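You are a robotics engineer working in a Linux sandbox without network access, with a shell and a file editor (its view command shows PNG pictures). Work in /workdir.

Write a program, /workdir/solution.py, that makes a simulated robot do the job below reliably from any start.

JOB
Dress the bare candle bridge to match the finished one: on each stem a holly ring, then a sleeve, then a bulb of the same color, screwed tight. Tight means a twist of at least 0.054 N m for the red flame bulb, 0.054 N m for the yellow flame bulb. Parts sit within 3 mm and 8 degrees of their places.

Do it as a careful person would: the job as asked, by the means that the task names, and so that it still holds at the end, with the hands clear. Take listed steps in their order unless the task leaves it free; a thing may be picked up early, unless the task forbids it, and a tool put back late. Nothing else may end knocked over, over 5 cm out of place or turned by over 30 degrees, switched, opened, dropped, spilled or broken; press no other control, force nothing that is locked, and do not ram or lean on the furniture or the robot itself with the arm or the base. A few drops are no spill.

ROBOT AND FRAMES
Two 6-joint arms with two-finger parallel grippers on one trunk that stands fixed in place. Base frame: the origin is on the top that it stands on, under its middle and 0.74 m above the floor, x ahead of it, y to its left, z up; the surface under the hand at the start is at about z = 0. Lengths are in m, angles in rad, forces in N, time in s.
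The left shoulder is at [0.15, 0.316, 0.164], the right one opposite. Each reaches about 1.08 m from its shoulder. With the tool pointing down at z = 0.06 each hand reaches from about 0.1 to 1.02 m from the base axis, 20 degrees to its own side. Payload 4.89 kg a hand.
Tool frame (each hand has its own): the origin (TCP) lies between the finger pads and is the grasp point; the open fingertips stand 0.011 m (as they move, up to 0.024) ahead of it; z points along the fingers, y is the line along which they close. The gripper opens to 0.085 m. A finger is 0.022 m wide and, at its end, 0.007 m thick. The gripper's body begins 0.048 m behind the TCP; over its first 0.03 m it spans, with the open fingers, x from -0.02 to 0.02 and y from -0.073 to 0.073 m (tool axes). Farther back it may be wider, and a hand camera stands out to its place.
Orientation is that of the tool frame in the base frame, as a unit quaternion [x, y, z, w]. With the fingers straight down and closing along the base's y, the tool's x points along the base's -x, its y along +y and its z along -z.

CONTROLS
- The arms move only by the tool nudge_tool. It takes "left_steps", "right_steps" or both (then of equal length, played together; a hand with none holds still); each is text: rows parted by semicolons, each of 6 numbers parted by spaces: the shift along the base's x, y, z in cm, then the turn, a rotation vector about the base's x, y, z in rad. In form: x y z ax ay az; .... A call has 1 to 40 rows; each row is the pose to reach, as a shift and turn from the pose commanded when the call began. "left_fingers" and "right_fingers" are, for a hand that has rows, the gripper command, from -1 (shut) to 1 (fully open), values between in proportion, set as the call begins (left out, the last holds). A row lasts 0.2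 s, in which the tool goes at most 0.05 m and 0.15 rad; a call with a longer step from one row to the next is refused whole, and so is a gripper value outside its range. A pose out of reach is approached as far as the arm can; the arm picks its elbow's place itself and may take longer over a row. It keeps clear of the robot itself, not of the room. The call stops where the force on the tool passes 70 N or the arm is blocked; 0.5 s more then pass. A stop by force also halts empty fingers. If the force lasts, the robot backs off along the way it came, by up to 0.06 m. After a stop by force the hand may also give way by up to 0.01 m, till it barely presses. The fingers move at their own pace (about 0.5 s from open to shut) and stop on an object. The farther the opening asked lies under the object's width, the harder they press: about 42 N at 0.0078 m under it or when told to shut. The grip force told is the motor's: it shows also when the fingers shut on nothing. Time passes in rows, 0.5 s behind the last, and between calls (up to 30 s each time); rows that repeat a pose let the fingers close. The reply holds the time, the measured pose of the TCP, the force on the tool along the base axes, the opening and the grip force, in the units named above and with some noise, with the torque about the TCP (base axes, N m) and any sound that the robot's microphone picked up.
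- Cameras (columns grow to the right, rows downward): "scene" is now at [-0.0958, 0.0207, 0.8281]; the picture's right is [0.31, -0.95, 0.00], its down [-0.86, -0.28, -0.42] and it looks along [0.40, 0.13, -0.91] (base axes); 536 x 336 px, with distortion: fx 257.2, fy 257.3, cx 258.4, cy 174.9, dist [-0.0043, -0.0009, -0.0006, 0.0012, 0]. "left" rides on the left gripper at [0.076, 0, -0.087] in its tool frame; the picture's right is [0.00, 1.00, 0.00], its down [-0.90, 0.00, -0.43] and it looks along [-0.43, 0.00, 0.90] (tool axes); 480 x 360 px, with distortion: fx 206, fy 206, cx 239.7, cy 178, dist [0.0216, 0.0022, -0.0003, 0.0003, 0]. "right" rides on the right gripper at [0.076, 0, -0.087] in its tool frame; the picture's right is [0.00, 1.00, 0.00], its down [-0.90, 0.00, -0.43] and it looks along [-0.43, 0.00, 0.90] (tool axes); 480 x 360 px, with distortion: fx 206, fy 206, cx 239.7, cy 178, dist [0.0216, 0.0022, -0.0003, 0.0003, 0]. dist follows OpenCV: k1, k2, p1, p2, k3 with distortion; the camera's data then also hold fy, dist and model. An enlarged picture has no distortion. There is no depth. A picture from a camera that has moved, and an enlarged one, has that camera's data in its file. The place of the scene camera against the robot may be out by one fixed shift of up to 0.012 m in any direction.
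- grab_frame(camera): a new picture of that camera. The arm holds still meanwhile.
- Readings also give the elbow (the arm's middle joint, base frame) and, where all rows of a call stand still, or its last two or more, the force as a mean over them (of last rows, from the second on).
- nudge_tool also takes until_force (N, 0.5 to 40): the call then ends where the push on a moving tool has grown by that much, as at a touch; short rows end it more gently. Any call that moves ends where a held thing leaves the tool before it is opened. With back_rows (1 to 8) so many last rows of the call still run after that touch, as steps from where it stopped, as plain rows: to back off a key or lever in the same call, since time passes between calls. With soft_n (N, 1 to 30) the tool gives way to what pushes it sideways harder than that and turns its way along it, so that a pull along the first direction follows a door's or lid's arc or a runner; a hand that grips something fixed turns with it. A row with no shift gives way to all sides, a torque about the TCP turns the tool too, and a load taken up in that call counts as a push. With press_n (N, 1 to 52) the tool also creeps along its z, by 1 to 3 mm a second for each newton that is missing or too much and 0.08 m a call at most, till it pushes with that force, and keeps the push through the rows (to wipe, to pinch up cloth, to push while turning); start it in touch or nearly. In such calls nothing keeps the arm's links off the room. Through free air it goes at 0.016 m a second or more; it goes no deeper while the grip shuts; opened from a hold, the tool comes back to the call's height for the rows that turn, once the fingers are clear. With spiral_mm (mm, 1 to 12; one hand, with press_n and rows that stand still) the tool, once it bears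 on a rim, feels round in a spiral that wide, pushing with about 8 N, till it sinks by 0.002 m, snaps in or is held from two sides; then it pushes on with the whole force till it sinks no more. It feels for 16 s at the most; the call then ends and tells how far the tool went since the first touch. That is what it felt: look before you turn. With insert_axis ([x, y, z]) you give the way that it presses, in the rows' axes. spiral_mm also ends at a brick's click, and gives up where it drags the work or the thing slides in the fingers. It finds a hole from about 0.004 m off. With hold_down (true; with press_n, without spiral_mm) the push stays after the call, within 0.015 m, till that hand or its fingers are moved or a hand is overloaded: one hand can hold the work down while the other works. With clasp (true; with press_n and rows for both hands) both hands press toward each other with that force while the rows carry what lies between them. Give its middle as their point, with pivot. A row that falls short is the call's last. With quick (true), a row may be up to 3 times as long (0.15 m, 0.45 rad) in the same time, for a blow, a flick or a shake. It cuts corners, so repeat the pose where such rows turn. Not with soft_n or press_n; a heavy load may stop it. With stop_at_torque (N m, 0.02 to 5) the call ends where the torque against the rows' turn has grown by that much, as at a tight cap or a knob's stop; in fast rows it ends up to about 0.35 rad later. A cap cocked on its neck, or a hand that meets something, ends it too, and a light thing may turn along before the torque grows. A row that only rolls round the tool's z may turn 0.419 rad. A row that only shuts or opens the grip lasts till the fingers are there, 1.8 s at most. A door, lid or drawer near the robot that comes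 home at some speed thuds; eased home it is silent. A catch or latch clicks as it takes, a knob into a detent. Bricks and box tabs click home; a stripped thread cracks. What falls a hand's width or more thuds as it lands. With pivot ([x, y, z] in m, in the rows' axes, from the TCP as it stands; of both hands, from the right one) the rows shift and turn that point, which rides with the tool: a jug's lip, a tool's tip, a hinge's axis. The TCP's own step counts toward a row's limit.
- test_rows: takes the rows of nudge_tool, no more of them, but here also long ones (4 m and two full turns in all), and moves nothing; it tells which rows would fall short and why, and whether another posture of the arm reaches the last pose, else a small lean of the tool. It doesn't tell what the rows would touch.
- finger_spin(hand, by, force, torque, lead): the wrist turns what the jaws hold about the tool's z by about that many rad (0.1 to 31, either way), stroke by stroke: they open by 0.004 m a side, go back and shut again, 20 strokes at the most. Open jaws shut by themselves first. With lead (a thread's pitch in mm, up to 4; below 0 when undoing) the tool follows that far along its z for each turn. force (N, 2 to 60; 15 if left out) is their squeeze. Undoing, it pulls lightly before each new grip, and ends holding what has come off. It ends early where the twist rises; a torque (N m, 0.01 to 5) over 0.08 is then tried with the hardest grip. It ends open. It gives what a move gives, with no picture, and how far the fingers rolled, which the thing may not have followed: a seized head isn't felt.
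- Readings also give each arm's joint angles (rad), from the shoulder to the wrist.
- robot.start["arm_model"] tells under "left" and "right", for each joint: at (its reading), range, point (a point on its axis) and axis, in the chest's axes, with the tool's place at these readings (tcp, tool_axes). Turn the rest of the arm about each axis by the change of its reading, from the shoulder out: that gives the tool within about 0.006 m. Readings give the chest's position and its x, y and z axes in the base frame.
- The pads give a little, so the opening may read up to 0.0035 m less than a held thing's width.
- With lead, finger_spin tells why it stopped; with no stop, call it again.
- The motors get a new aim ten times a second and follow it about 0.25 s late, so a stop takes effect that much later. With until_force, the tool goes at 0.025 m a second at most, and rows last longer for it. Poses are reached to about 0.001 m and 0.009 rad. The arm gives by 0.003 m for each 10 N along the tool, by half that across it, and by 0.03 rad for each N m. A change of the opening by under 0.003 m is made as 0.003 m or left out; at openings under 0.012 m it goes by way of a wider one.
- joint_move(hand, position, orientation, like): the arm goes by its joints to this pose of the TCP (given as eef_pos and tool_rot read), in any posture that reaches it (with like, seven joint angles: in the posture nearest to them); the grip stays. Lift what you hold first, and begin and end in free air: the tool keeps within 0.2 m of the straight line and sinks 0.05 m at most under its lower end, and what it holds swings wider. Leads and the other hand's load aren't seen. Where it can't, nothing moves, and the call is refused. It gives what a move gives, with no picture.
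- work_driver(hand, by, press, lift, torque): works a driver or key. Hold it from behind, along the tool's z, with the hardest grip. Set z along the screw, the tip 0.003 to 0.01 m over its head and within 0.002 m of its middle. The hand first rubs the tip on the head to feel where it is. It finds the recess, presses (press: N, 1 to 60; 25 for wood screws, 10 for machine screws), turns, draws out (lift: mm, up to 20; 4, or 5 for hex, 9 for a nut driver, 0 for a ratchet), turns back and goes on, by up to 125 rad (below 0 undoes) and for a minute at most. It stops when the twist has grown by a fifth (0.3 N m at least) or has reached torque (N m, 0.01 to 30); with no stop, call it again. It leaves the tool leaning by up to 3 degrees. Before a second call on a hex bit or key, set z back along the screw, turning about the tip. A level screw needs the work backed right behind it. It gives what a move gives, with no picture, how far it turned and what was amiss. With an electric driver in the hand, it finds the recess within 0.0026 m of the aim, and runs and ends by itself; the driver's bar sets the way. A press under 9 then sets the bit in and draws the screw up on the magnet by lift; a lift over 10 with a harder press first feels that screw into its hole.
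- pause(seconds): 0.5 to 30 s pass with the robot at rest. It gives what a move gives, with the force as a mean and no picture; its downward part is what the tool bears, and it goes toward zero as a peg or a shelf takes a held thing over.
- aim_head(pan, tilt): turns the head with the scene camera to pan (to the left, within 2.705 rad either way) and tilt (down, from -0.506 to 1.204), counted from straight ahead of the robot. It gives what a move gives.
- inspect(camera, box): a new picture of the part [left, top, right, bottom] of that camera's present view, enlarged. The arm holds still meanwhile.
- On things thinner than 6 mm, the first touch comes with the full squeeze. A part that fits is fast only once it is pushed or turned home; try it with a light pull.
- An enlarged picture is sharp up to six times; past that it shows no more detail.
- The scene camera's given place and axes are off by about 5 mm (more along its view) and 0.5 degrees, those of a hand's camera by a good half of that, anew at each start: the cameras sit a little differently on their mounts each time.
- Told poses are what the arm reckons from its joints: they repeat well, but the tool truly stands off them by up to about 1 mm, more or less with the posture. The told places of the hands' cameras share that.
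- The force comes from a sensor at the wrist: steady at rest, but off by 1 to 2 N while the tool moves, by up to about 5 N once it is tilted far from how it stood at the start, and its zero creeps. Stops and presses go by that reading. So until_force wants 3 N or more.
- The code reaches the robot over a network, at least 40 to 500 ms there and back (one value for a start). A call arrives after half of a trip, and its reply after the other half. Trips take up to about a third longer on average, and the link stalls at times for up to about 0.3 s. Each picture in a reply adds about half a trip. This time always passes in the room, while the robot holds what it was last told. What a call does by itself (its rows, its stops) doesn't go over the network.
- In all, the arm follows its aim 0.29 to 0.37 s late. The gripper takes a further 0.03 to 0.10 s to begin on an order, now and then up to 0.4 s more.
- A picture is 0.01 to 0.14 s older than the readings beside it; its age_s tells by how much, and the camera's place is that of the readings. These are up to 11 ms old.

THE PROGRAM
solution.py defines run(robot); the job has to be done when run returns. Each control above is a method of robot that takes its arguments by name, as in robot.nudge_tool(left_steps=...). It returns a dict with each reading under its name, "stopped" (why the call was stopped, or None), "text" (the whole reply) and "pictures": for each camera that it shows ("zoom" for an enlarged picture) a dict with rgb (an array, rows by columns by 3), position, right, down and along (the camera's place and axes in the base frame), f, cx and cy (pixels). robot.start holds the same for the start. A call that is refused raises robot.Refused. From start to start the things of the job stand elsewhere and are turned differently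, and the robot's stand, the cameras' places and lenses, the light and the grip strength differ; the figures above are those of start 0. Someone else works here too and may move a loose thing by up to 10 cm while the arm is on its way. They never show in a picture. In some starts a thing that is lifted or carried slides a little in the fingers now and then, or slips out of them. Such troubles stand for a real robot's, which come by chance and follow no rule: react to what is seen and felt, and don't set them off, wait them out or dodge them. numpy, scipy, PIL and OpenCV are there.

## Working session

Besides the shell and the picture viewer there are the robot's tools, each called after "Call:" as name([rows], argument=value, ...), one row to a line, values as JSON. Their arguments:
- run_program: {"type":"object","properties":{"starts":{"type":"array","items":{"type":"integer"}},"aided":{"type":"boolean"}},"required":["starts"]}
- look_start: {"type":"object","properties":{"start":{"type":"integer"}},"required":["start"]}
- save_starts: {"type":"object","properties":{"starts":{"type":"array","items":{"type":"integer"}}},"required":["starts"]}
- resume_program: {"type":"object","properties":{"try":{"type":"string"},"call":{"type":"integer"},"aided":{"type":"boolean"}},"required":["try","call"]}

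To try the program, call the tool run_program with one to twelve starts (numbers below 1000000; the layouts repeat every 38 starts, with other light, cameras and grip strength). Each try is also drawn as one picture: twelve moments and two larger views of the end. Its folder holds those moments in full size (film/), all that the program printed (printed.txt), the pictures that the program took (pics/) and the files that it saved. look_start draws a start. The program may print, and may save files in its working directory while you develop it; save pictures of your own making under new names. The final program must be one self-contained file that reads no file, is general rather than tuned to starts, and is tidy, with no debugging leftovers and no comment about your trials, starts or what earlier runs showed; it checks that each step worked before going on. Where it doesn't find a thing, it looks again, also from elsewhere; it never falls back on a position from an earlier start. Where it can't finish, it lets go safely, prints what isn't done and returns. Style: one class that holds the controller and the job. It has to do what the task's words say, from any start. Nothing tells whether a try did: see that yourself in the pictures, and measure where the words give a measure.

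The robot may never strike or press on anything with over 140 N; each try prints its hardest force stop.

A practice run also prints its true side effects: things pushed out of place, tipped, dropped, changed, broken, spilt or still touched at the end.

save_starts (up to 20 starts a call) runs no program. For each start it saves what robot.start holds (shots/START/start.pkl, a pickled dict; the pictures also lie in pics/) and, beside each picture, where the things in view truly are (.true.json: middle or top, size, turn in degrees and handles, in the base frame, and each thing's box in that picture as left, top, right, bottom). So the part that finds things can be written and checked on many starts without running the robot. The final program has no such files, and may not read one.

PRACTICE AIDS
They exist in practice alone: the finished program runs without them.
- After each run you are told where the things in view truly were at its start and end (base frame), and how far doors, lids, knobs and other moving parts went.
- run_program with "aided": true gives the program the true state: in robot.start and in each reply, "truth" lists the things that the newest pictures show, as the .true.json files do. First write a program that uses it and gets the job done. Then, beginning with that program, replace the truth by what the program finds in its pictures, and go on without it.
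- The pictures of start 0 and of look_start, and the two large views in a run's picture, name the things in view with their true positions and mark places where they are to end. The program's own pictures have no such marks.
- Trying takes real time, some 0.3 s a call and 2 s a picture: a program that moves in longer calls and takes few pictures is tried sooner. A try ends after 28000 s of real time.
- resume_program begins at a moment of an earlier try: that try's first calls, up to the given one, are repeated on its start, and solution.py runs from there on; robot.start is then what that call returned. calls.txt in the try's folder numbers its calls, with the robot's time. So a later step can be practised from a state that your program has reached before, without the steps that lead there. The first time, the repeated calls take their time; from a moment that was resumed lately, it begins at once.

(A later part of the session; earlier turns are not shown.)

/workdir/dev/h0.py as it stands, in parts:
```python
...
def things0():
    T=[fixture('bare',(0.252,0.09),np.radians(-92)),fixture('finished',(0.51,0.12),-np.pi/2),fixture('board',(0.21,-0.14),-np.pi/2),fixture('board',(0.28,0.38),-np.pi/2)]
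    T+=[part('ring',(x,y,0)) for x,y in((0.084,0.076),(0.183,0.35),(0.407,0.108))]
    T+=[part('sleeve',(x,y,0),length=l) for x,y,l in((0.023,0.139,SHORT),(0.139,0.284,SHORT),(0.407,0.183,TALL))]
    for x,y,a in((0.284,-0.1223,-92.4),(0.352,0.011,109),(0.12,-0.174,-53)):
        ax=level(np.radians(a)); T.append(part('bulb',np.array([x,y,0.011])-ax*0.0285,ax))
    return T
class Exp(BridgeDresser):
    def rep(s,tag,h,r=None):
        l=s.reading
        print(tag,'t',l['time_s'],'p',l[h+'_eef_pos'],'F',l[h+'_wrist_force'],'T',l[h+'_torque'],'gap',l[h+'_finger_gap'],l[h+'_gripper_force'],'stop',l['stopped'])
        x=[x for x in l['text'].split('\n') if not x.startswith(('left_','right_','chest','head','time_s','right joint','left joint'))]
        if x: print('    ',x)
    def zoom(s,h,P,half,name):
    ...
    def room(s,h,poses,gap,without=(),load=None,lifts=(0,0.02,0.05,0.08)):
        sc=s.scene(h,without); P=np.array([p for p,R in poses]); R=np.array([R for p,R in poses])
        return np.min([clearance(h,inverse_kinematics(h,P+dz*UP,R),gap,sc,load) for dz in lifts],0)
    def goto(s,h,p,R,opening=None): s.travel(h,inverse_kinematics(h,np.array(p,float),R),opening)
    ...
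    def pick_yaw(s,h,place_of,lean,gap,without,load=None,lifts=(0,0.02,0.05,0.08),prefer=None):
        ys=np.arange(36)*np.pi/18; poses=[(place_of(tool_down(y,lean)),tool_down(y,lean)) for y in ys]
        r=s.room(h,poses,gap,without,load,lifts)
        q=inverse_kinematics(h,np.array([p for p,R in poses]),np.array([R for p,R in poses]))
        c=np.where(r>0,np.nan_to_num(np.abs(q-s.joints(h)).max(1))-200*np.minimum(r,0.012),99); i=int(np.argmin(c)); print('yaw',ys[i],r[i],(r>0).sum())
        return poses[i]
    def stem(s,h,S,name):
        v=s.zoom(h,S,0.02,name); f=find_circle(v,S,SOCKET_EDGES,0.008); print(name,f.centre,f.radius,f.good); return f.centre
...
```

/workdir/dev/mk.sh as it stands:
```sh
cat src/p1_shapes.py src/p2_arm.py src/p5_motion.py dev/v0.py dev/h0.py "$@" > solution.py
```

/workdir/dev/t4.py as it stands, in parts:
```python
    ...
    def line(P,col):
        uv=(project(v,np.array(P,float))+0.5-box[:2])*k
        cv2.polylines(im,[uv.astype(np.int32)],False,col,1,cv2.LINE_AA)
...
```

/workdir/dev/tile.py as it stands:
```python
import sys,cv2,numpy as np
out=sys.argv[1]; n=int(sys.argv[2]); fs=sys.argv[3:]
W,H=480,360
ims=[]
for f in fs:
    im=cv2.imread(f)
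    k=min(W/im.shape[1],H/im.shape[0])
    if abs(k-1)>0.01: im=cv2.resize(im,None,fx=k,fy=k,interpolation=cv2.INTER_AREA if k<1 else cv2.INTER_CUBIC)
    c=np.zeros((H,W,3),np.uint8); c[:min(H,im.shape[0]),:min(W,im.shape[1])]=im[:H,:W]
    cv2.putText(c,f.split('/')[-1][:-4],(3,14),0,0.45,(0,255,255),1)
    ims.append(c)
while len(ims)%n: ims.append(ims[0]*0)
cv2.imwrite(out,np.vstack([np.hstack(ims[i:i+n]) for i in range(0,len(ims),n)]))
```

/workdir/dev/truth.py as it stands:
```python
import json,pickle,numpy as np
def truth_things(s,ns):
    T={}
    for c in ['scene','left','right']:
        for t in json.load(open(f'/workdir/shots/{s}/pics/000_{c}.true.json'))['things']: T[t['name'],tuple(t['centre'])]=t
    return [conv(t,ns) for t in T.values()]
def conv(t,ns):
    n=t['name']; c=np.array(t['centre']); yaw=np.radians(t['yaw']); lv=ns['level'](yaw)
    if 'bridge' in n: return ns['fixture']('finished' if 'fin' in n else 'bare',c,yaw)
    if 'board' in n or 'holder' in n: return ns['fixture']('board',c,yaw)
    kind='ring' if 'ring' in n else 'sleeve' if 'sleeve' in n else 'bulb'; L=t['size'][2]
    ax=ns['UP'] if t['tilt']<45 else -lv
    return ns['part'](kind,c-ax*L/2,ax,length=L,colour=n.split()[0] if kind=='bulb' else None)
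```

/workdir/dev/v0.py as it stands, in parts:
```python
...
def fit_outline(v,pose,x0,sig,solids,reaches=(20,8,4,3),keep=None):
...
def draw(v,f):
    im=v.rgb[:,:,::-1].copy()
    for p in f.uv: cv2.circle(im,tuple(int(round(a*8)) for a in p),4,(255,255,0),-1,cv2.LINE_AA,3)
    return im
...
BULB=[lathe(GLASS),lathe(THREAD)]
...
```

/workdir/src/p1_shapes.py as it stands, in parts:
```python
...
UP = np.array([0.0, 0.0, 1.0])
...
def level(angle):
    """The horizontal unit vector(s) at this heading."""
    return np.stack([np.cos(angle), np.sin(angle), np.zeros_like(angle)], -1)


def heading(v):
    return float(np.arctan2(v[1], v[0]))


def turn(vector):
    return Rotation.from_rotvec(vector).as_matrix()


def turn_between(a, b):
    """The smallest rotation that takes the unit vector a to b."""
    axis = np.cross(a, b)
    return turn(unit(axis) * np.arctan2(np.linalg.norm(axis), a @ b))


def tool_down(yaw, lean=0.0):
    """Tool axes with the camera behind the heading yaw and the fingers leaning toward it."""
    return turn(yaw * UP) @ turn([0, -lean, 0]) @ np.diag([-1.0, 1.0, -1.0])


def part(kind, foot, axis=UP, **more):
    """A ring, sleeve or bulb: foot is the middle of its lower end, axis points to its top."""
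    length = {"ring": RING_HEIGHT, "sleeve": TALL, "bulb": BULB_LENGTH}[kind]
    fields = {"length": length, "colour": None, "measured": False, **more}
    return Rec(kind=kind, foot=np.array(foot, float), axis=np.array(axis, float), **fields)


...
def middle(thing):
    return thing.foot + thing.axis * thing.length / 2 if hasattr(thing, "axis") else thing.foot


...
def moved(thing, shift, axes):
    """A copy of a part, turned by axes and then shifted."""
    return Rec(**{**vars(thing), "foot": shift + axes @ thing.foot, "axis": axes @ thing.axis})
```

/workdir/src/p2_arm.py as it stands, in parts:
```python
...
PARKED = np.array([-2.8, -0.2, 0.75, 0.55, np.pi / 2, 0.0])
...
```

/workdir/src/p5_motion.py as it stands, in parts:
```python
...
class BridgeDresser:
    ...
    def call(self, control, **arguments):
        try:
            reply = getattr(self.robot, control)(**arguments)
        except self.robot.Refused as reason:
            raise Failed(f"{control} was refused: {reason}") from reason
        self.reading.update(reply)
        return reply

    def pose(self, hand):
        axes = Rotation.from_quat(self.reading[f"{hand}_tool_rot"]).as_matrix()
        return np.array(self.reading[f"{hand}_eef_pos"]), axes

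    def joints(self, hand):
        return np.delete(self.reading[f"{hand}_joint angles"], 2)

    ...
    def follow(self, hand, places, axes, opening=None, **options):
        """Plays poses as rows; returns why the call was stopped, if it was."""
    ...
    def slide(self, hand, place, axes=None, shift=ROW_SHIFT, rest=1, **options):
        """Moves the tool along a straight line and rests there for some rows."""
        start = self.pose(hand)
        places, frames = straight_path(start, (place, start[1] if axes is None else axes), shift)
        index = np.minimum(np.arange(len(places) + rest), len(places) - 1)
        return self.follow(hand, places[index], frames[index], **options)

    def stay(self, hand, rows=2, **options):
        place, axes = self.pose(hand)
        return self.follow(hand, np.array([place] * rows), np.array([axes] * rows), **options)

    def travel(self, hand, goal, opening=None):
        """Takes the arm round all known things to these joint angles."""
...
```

View /workdir/dev/m.png

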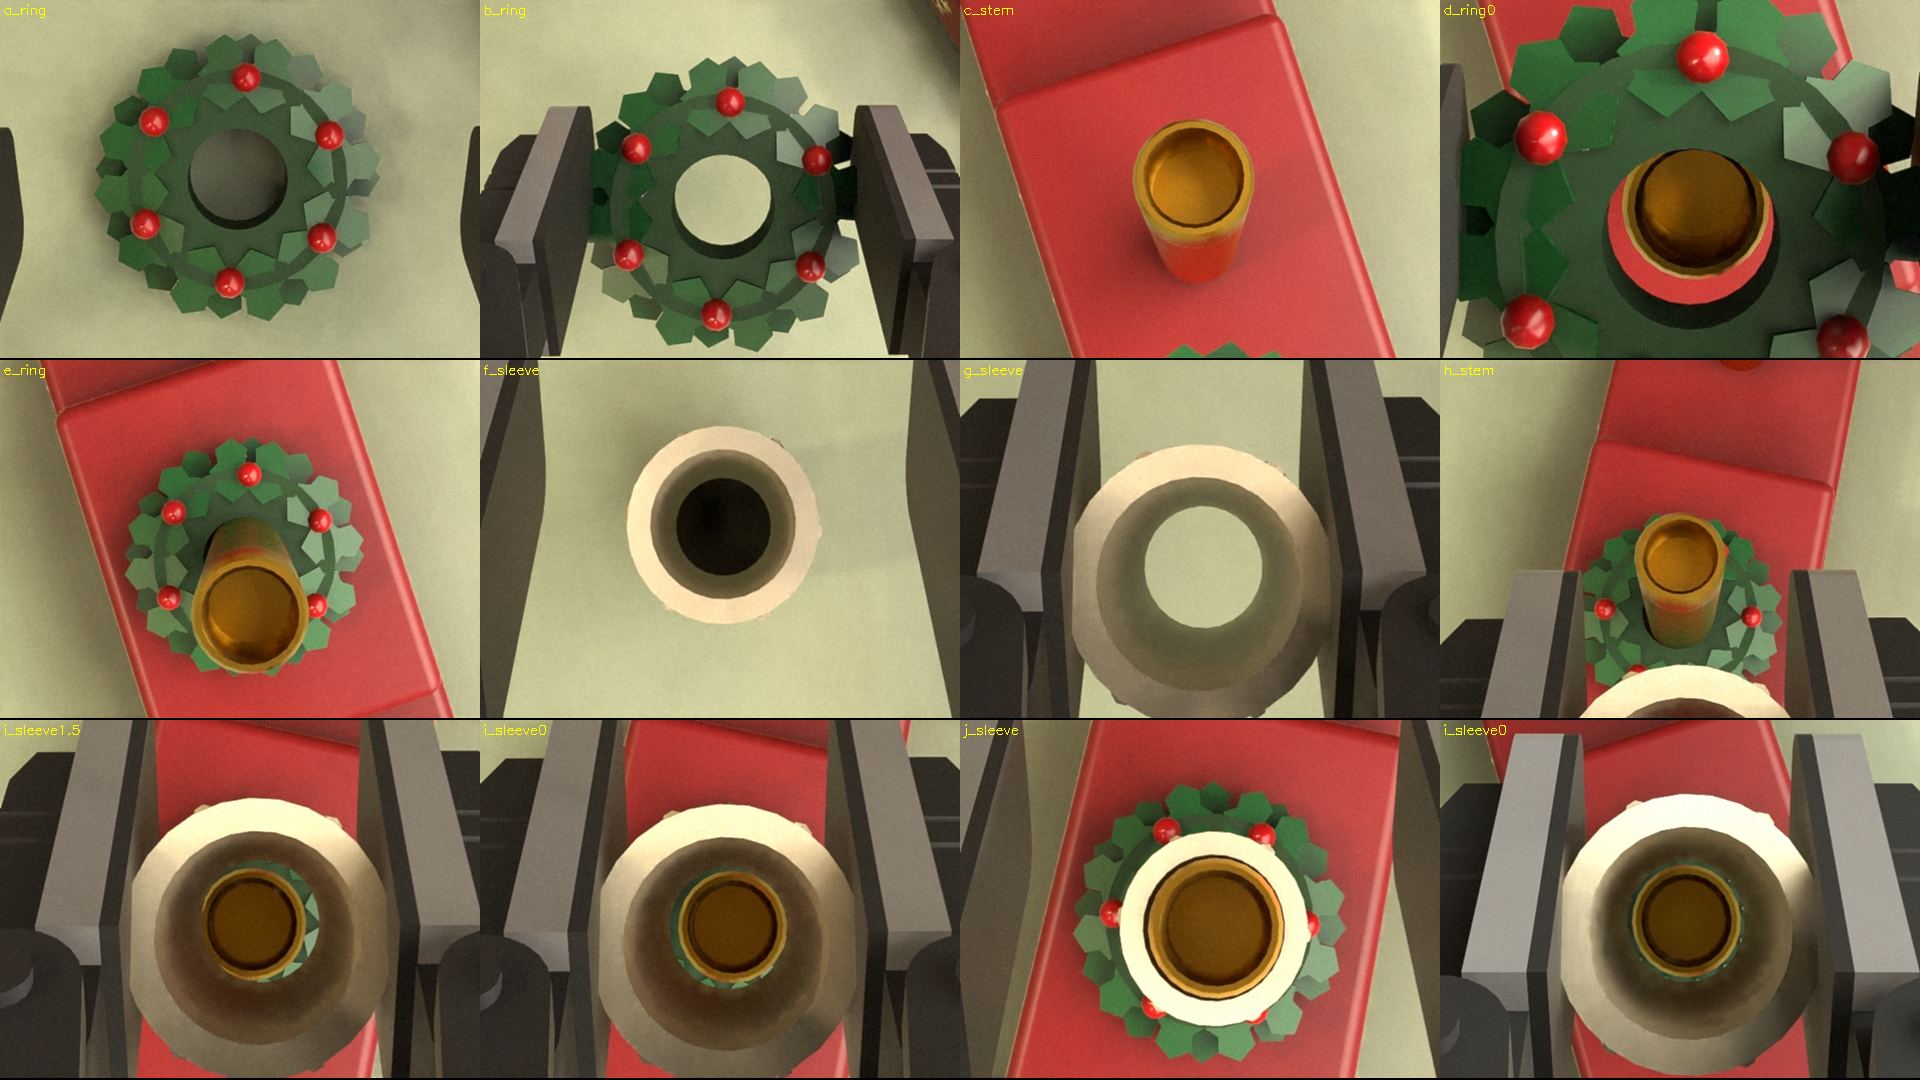

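```bash
cd /workdir
cat > dev/e12.py <<'EOF'
def run(robot):
    e=Exp(robot); e.things=things0(); e.wall=0.64; T=list(e.things); e.call('pause',seconds=0.5)
    S=np.array([0.2517,0.0895,0.142]); T[6].foot=np.r_[S[:2],0.044]; T[9].foot=np.r_[S[:2],0.0565]
    e.travel('right',PARKED); h='left'; b=T[-1]
    R=tool_down(heading(b.axis),0.0)
    e.goto(h,middle(b)+0.05*UP,R,0.05)
    v=e.zoom(h,middle(b),0.04,'a_pre')
    fs=[fit_outline(v,lying,[*middle(b)[:2],heading(b.axis)+a,0,0.011],np.array([0.005,0.005,0.2,0.05,0.0003]),BULB,reaches=(30,20,8,4,3)) for a in(0,np.pi)]
    f=max(fs,key=lambda f:f.good); print([(f.x,f.good) for f in fs]); cv2.imwrite('a_fit.png',draw(v,f))
    b.foot,b.axis=f.o,f.R[:,2]
    opts=[tool_down(heading(b.axis)+y,l) for y,l in((np.pi,0.4),(np.pi,0.2),(0,-0.4))]
    r=e.room(h,[(b.foot+0.029*b.axis-0.018*R[:,2],R) for R in opts],0.036,[b]); print(r)
    R=opts[int(np.argmax(r>0))]; P=b.foot+0.029*b.axis-0.018*R[:,2]
    e.goto(h,P+0.05*UP,R,0.036); e.slide(h,P,R,shift=0.02); e.rep('down',h)
    e.stay(h,3,opening=0.018); e.rep('grip',h)
    p,R=e.pose(h); e.things.pop(); load=moved(b,-R.T@p,R.T); e.load[h]=load; print(load)
    e.slide(h,p+0.06*UP); e.rep('lift',h)
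    e.zoom(h,middle(b)+0.06*UP,0.03,'b_lift')
    R0=turn_between(R@load.axis,UP)@R
    poses=[(S-0.003*UP-turn(y*UP)@R0@load.foot,turn(y*UP)@R0) for y in np.arange(36)*np.pi/18]
    r=e.room(h,poses,0.036,lifts=(0,0.02,0.05)); print(r.round(3)); p,R=poses[int(np.argmax(r))]
    e.goto(h,p+0.035*UP,R); e.rep('hover',h)
    e.zoom(h,S+0.04*UP,0.035,'c_hover'); S=e.stem(h,S,'d_stem')
    e.slide(h,S+0.003*UP-R@load.foot,R,rest=2); e.rep('above',h)
    e.slide(h,S-0.015*UP-R@load.foot,R,shift=0.002,until_force=5); e.rep('in',h)
    print('foot',e.pose(h)[0]+e.pose(h)[1]@load.foot-S)
    e.stay(h,3,opening=0.036); e.rep('open',h); e.load[h]=None
    p,R=e.pose(h); e.slide(h,p-0.04*R[:,2]+0.02*UP)
    e.zoom(h,S+0.02*UP,0.035,'e_free')
    e.things.append(part('bulb',S-0.004*UP))
    p,R=e.pick_yaw(h,lambda R:S+0.036*UP,0,0.036,[e.things[-1]])
    e.goto(h,p+0.06*UP,R); e.slide(h,p,shift=0.02); e.rep('around',h); print(e.joints(h))
    r=e.call('finger_spin',hand=h,by=25.0,torque=0.08,lead=2.5); e.rep('spin',h); print(e.joints(h))
    e.zoom(h,S+0.02*UP,0.035,'f_spun')
    def roll(by,**k):
        p,R=e.pose(h); n=max(1,int(abs(by)/0.3))
        return e.follow(h,np.array([p]*n),np.array([R@turn([0,0,by*(i+1)/n]) for i in range(n)]),**k)
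    e.stay(h,3,opening=0.018); e.rep('grip',h)
    for i in range(12):
        roll(-0.03); e.rep('back %.3f'%e.joints(h)[5],h)
    e.zoom(h,S+0.02*UP,0.035,'g_back')
    e.stay(h,3,opening=0.0); e.rep('hard',h)
    for i in range(20):
        roll(0.06); e.rep('fwd %.3f'%e.joints(h)[5],h)
        if i%5==4: e.zoom(h,S+0.02*UP,0.035,'h_fwd')
    e.stay(h,3,opening=0.036); e.rep('open',h)
EOF
sh dev/mk.sh dev/e12.py; python3 dev/fake.py 2>&1 | grep -v -e truth -e "\[''\]" | cut -c1-200 | head -20
```

```text
[(array([ 0.1216, -0.1768, -0.8567,  0.0014,  0.011 ]), np.float64(0.3458646616541353)), (array([ 0.1225, -0.1743,  2.4502,  0.0394,  0.011 ]), np.float64(0.43609022556390975))]
[-0.029   0.0121 -0.029 ]
down t 0.0 p [ 0.1194 -0.1717  0.0287] F [0.0, 0.0, 0.0] T [0.0, 0.0, 0.0] gap 0.036 0.1 stop None
grip t 0.0 p [ 0.1194 -0.1717  0.0287] F [0.0, 0.0, 0.0] T [0.0, 0.0, 0.0] gap 0.018 0.1 stop None
namespace(kind='bulb', foot=array([-0.0282, -0.    ,  0.0249]), axis=array([ 0.9715,  0.    , -0.2371]), length=0.057, colour=None, measured=False)
lift t 0.0 p [ 0.1194 -0.1717  0.0887] F [0.0, 0.0, 0.0] T [0.0, 0.0, 0.0] gap 0.018 0.1 stop None
[ 0.017  0.017  0.017  0.017 -0.001 -0.005  0.017  0.017  0.017  0.017  0.017  0.017  0.017 -1.    -1.    -1.    -1.    -1.    -1.    -1.     0.006  0.017 -1.    -1.    -1.    -1.     0.017  0.017
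  0.017  0.017  0.017  0.017  0.017  0.017  0.017  0.017]
hover t 0.0 p [0.2345 0.0924 0.2073] F [0.0, 0.0, 0.0] T [0.0, 0.0, 0.0] gap 0.018 0.1 stop None
d_stem [0.2517 0.0895 0.142 ] 0 1
above t 0.0 p [0.2345 0.0924 0.1783] F [0.0, 0.0, 0.0] T [0.0, 0.0, 0.0] gap 0.018 0.1 stop None
in t 0.0 p [0.2345 0.0924 0.1603] F [0.0, 0.0, 0.0] T [0.0, 0.0, 0.0] gap 0.018 0.1 stop None
foot [ 0.     0.    -0.015]
open t 0.0 p [0.2345 0.0924 0.1603] F [0.0, 0.0, 0.0] T [0.0, 0.0, 0.0] gap 0.036 0.1 stop None
yaw 2.792526803190927 0.01592290930206546 33
Traceback (most recent call last):
  File "/workdir/dev/fake.py", line 29, in <module>
    ns['run'](Fake())
    ~~~~~~~~~^^^^^^^^
  File "<string>", line 665, in run
```

Call:
resume_program(try="017_start0", call=60, aided=true)

```text
start 0: the program crashed; ended at 251 s after 54 calls; force stops 0; side effects: bridge bulb is still touched; picture: runs/018_start0/film.png
truly, at the start (base frame, m): bare candle bridge middle [0.252, 0.09, 0.071], turned -92.0 degrees; holly ring middle [0.183, 0.35, 0.006], turned 178.0 degrees; short candle sleeve middle [0.139, 0.284, 0.03], turned 103.0 degrees; holly ring middle [0.084, 0.076, 0.006], turned -19.0 degrees; tall candle sleeve middle [0.407, 0.183, 0.043], turned 55.0 degrees; holly ring middle [0.407, 0.108, 0.006], turned -20.0 degrees; short candle sleeve middle [0.023, 0.139, 0.03], turned -35.0 degrees; red flame bulb middle [0.283, -0.122, 0.011], turned 86.0 degrees; yellow flame bulb middle [0.12, -0.174, 0.011], turned 127.0 degrees; red flame bulb middle [0.352, 0.011, 0.011], turned -163.0 degrees; finished candle bridge middle [0.51, 0.12, 0.093], turned -90.0 degrees; bulb holder middle [0.21, -0.14, 0.01], turned -90.0 degrees; peg board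 middle [0.28, 0.38, 0.013], turned -90.0 degrees
truly, at the end (base frame, m): bare candle bridge middle [0.252, 0.09, 0.071], turned -92.0 degrees; holly ring middle [0.183, 0.35, 0.006], turned 178.0 degrees; short candle sleeve middle [0.139, 0.284, 0.03], turned 103.0 degrees; holly ring middle [0.084, 0.076, 0.006], turned -19.0 degrees; tall candle sleeve middle [0.252, 0.09, 0.099], turned 34.0 degrees; holly ring middle [0.251, 0.089, 0.05], turned -9.0 degrees; short candle sleeve middle [0.023, 0.139, 0.03], turned -35.0 degrees; red flame bulb middle [0.283, -0.122, 0.011], turned 86.0 degrees; yellow flame bulb middle [0.25, 0.091, 0.161], turned -25.0 degrees; red flame bulb middle [0.352, 0.011, 0.011], turned -163.0 degrees; bulb holder middle [0.21, -0.14, 0.01], turned -90.0 degrees; finished candle bridge middle [0.51, 0.12, 0.093], turned -90.0 degrees; peg board middle [0.28, 0.38, 0.013], turned -90.0 degrees
, 0.1778] F [-0.1, 1.0, 1.7] T [-0.08, 0.04, 0.0] gap 0.0218 40.1 stop None
fwd -2.384 t 235.8 p [0.2511, 0.0899, 0.1779] F [-1.1, 0.9, 2.3] T [-0.07, -0.1, 0.0] gap 0.0218 40.3 stop None
fwd -2.440 t 236.9 p [0.2512, 0.0899, 0.1779] F [-0.8, 0.5, 2.2] T [0.0, -0.04, 0.01] gap 0.0218 40.4 stop None
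fwd -2.505 t 238.0 p [0.2512, 0.09, 0.1778] F [-0.2, 0.2, 2.5] T [0.03, 0.03, 0.0] gap 0.0218 40.2 stop None
fwd -2.560 t 239.1 p [0.2512, 0.09, 0.1779] F [0.1, -0.2, 0.3] T [0.02, 0.0, 0.0] gap 0.0218 40.5 stop None
      truth h_fwd tall candle sleeve [0.252, 0.09, 0.099] 34.0 0
      truth h_fwd yellow flame bulb [0.25, 0.09, 0.161] 3.0 175
fwd -2.627 t 240.6 p [0.2512, 0.09, 0.1777] F [0.1, 0.6, -0.4] T [-0.09, -0.02, 0.0] gap 0.0218 40.0 stop None
fwd -2.681 t 241.7 p [0.2512, 0.09, 0.1777] F [-0.4, -0.3, -0.4] T [0.0, -0.05, 0.0] gap 0.0218 40.3 stop None
fwd -2.747 t 242.8 p [0.2512, 0.0899, 0.1778] F [-0.1, 0.0, -0.1] T [-0.03, 0.01, -0.01] gap 0.0218 40.1 stop None
fwd -2.801 t 243.9 p [0.2512, 0.09, 0.1779] F [-0.1, 0.2, -0.1] T [-0.03, -0.02, 0.01] gap 0.0218 39.8 stop None
fwd -2.866 t 245.1 p [0.2512, 0.09, 0.1778] F [-0.5, -0.1, 2.2] T [0.08, -0.02, 0.01] gap 0.0218 39.5 stop None
      truth h_fwd tall candle sleeve [0.252, 0.09, 0.099] 34.0 0
      truth h_fwd yellow flame bulb [0.25, 0.091, 0.16] -14.0 175
fwd -2.922 t 246.6 p [0.2512, 0.09, 0.1779] F [-0.1, 0.6, 1.8] T [-0.01, 0.06, 0.0] gap 0.0218 40.3 stop None
fwd -2.983 t 247.7 p [0.2513, 0.09, 0.1779] F [-0.5, 0.7, 2.0] T [-0.02, 0.0, 0.0] gap 0.0218 40.0 stop None
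fwd -3.044 t 248.8 p [0.2513, 0.09, 0.1779] F [0.4, -0.2, 0.0] T [0.02, 0.05, 0.0] gap 0.0218 40.3 stop None
fwd -3.060 t 249.9 p [0.2511, 0.0899, 0.1778] F [2.9, 1.1, 2.0] T [0.06, 0.0, -0.01] gap 0.0218 40.1 stop None
Traceback (most recent call last):
  File "solution.py", line 677, in run
    roll(0.06); e.rep('fwd %.3f'%e.joints(h)[5],h)
    ~~~~^^^^^^
  File "solution.py", line 670, in roll
    return e.follow(h,np.array([p]*n),np.array([R@turn([0,0,by*(i+1)/n]) for i in range(n)]),**k)
           ~~~~~~~~^^^^^^^^^^^^^^^^^^^^^^^^^^^^^^^^^^^^^^^^^^^^^^^^^^^^^^^^^^^^^^^^^^^^^^^^^^^^^^
  File "solution.py", line 432, in follow
    raise Failed("a pose was out of reach")
<run_path>.Failed: a pose was out of reach
```

```bash
cd /workdir; head -32 runs/018_start0/printed.txt | cut -c1-250; cd runs/018_start0; python3 ../../dev/tile.py ../../dev/m.png 3 a_fit.png b_lift.png c_hover.png d_stem.png e_free.png f_spun.png
```

```text
      truth a_pre yellow flame bulb [0.12, -0.174, 0.011] 127.0 90
[(array([ 0.1201, -0.1738, -0.9343, -0.0575,  0.0109]), np.float64(0.48872180451127817)), (array([ 0.1209, -0.1757,  2.1748,  0.0336,  0.0109]), np.float64(0.5348837209302325))]
[-0.0144  0.0163 -0.0144]
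down t 131.4 p [0.1188, -0.1721, 0.0279] F [-0.3, 1.1, -0.1] T [-0.17, -0.03, 0.0] gap 0.0364 0.1 stop None
grip t 133.1 p [0.1188, -0.1721, 0.028] F [0.0, 0.8, -0.1] T [-0.13, 0.0, 0.0] gap 0.0221 20.6 stop None
namespace(kind='bulb', foot=array([-0.0285, -0.0004,  0.0241]), axis=array([ 0.9731,  0.0015, -0.2304]), length=0.057, colour=None, measured=False)
lift t 134.8 p [0.1188, -0.1729, 0.0878] F [-0.9, -0.1, -1.2] T [-0.02, -0.13, 0.02] gap 0.0221 20.0 stop None
      truth b_lift yellow flame bulb [0.12, -0.174, 0.071] -144.0 90
[ 0.016  0.016  0.016  0.016  0.016  0.013 -0.008  0.001  0.016  0.016  0.016  0.016  0.016  0.016  0.016 -1.    -1.    -1.    -1.    -1.    -1.    -1.     0.016  0.016 -1.    -1.    -1.    -0.
  0.016  0.016  0.016  0.016  0.016  0.016  0.016  0.016]
hover t 140.7 p [0.2356, 0.094, 0.2078] F [0.6, 2.0, -2.1] T [-0.21, -0.22, -0.26] gap 0.0221 20.2 stop None
      truth c_hover yellow flame bulb [0.252, 0.089, 0.205] 164.0 177
      truth d_stem tall candle sleeve [0.252, 0.09, 0.099] 34.0 0
      truth d_stem yellow flame bulb [0.252, 0.089, 0.205] 164.0 177
d_stem [0.2526 0.0901 0.142 ] 0.006823458691321772 1.0
above t 143.2 p [0.2357, 0.0944, 0.1776] F [0.7, 2.6, -2.0] T [-0.21, -0.19, -0.34] gap 0.0221 20.2 stop None
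in t 146.1 p [0.2357, 0.0949, 0.1632] F [0.9, 1.7, 0.3] T [-0.21, -0.13, -0.29] gap 0.0221 19.8 stop stopped in row 11 (left hand): the force on the tool changed by as much as was asked; the commanded pose now lies on the row's line, as far along as 
     ["stopped in row 11 (left hand): the force on the tool changed by as much as was asked; the commanded pose now lies on the row's line, as far along as the tool got"]
foot [-0.0006  0.0005 -0.0121]
open t 147.8 p [0.2357, 0.0949, 0.1633] F [1.0, 2.3, -1.4] T [-0.19, -0.1, -0.29] gap 0.0364 0.0 stop None
      truth e_free tall candle sleeve [0.252, 0.09, 0.099] 34.0 0
      truth e_free yellow flame bulb [0.252, 0.09, 0.161] 164.0 177
yaw 2.792526803190927 0.015391692823315983 33
around t 156.2 p [0.2528, 0.0905, 0.178] F [0.0, 0.1, -1.0] T [-0.03, 0.01, 0.03] gap 0.0364 0.1 stop None
[ 0.681 -0.244  2.225  1.984  1.567 -2.813]
spin t 216.0 p [0.2511, 0.0901, 0.1776] F [-0.7, 0.3, -0.9] T [-0.04, -0.09, 0.0] gap 0.0333 0.0 stop None
     ['fingers rolled: 15.533', 'strokes: 6']
[ 0.684 -0.244  2.227  1.984  1.567 -2.625]
      truth f_spun tall candle sleeve [0.252, 0.09, 0.099] 34.0 0
      truth f_spun yellow flame bulb [0.25, 0.09, 0.16] 0.0 175
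grip t 218.3 p [0.2511, 0.0901, 0.1777] F [-0.8, -0.5, -0.7] T [0.06, -0.12, 0.0] gap 0.0218 20.2 stop None
back -2.594 t 219.4 p [0.2511, 0.0901, 0.1778] F [-0.1, 0.5, -1.1] T [-0.08, 0.0, 0.01] gap 0.0218 20.5 stop None
```

View /workdir/dev/m.png

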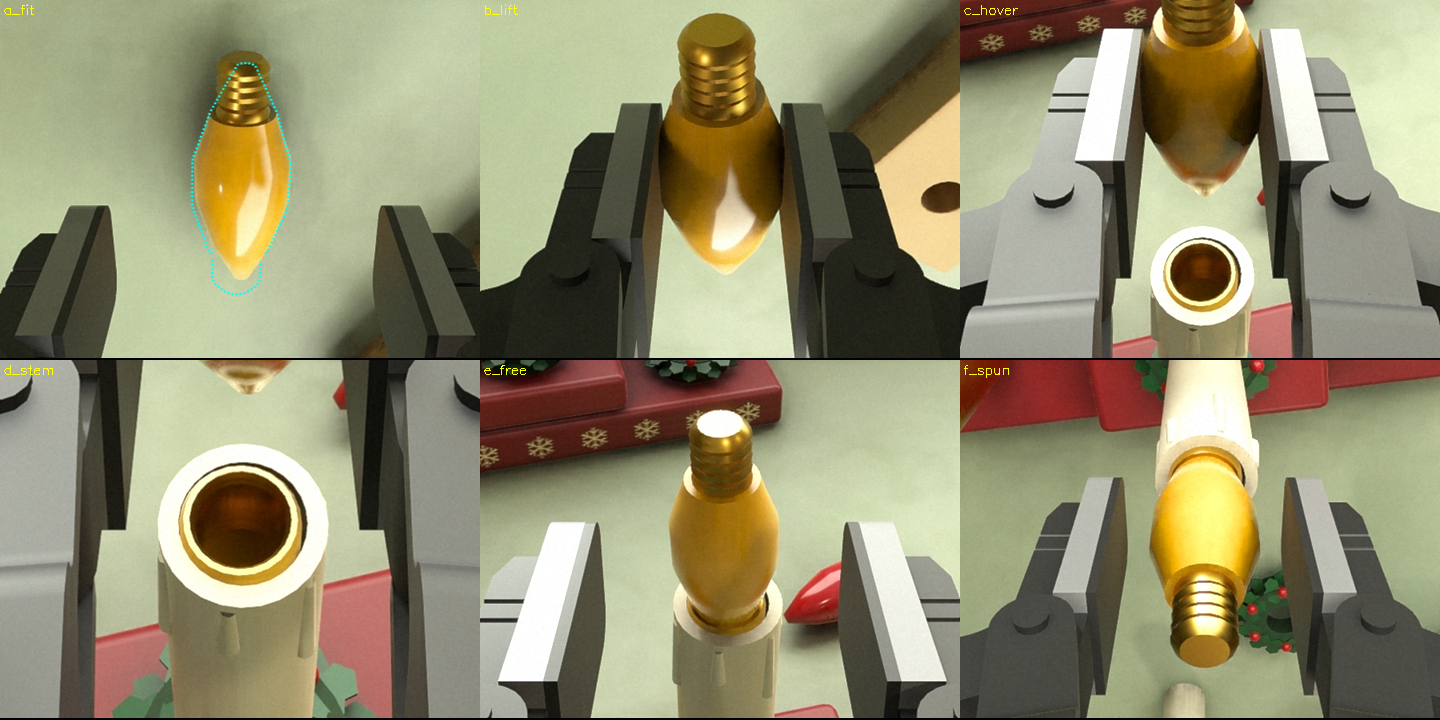

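```bash
cd /workdir
cat > dev/t8.py <<'EOF'
import sys; sys.path.insert(0,'dev')
exec(open('src/p1_shapes.py').read())
from truth import *
im=np.full((900,1300,3),255,'u1')
def P(p): return (int(650-p[1]*1000),int(750-p[0]*1000))
for y in(0.42,-0.42): cv2.circle(im,P((0.06,y)),75,(0,0,0),1)
cv2.circle(im,P((0,0)),50,(0,0,0),1)
for x in np.arange(0,0.7,0.1): cv2.line(im,P((x,-0.6)),P((x,0.6)),(230,230,230))
for y in np.arange(-0.6,0.61,0.1): cv2.line(im,P((-0.1,y)),P((0.7,y)),(230,230,230))
from collections import Counter
for s in range(38):
    T=truth_things(s,globals()); c=Counter(t.kind for t in T)
    if (c['ring'],c['sleeve'],c['bulb'],c['board'])!=(3,3,3,2): print(s,dict(c))
    for t in T:
        if hasattr(t,'axis'): cv2.circle(im,P(middle(t)),5,{'ring':(0,140,0),'sleeve':(200,120,0),'bulb':(0,0,255)}[t.kind],-1)
        else:
            L=0.08 if t.kind=='board' else 0.125
            cv2.line(im,P(t.foot-L*level(t.yaw)),P(t.foot+L*level(t.yaw)),{'board':(0,200,220),'bare':(120,120,255),'finished':(150,150,150)}[t.kind],1)
cv2.imwrite('dev/m.png',im)
EOF
python3 dev/t8.py
```

```text
1 {'bare': 1, 'ring': 3, 'sleeve': 3, 'bulb': 3, 'finished': 1, 'board': 1}
3 {'bare': 1, 'ring': 3, 'sleeve': 3, 'bulb': 2, 'finished': 1, 'board': 1}
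4 {'bare': 1, 'ring': 3, 'sleeve': 3, 'bulb': 3, 'finished': 1, 'board': 1}
5 {'bare': 1, 'ring': 3, 'sleeve': 3, 'bulb': 2, 'finished': 1, 'board': 2}
7 {'bare': 1, 'ring': 2, 'sleeve': 3, 'bulb': 3, 'finished': 1, 'board': 2}
9 {'bare': 1, 'ring': 3, 'sleeve': 3, 'bulb': 3, 'finished': 1, 'board': 1}
11 {'bare': 1, 'ring': 3, 'sleeve': 2, 'bulb': 3, 'finished': 1, 'board': 2}
13 {'bare': 1, 'ring': 3, 'sleeve': 3, 'bulb': 2, 'board': 2, 'finished': 1}
14 {'bare': 1, 'ring': 2, 'sleeve': 3, 'bulb': 3, 'finished': 1, 'board': 1}
16 {'bare': 1, 'sleeve': 3, 'ring': 2, 'bulb': 3, 'finished': 1, 'board': 2}
17 {'bare': 1, 'ring': 3, 'sleeve': 2, 'bulb': 3, 'finished': 1, 'board': 2}
18 {'bare': 1, 'ring': 3, 'sleeve': 2, 'bulb': 3, 'finished': 1, 'board': 2}
19 {'bare': 1, 'ring': 3, 'sleeve': 3, 'bulb': 3, 'finished': 1}
22 {'bare': 1, 'ring': 3, 'sleeve': 3, 'bulb': 2, 'finished': 1, 'board': 2}
23 {'bare': 1, 'ring': 3, 'sleeve': 3, 'bulb': 3, 'finished': 1}
24 {'bare': 1, 'sleeve': 3, 'ring': 2, 'bulb': 3, 'finished': 1}
26 {'bare': 1, 'sleeve': 3, 'ring': 2, 'bulb': 3, 'finished': 1, 'board': 2}
28 {'bare': 1, 'ring': 3, 'sleeve': 3, 'bulb': 2, 'finished': 1, 'board': 1}
29 {'bare': 1, 'ring': 3, 'sleeve': 3, 'bulb': 2, 'finished': 1, 'board': 1}
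33 {'bare': 1, 'sleeve': 3, 'ring': 2, 'bulb': 3, 'finished': 1, 'board': 2}
37 {'bare': 1, 'ring': 3, 'sleeve': 3, 'bulb': 2, 'finished': 1, 'board': 2}
```

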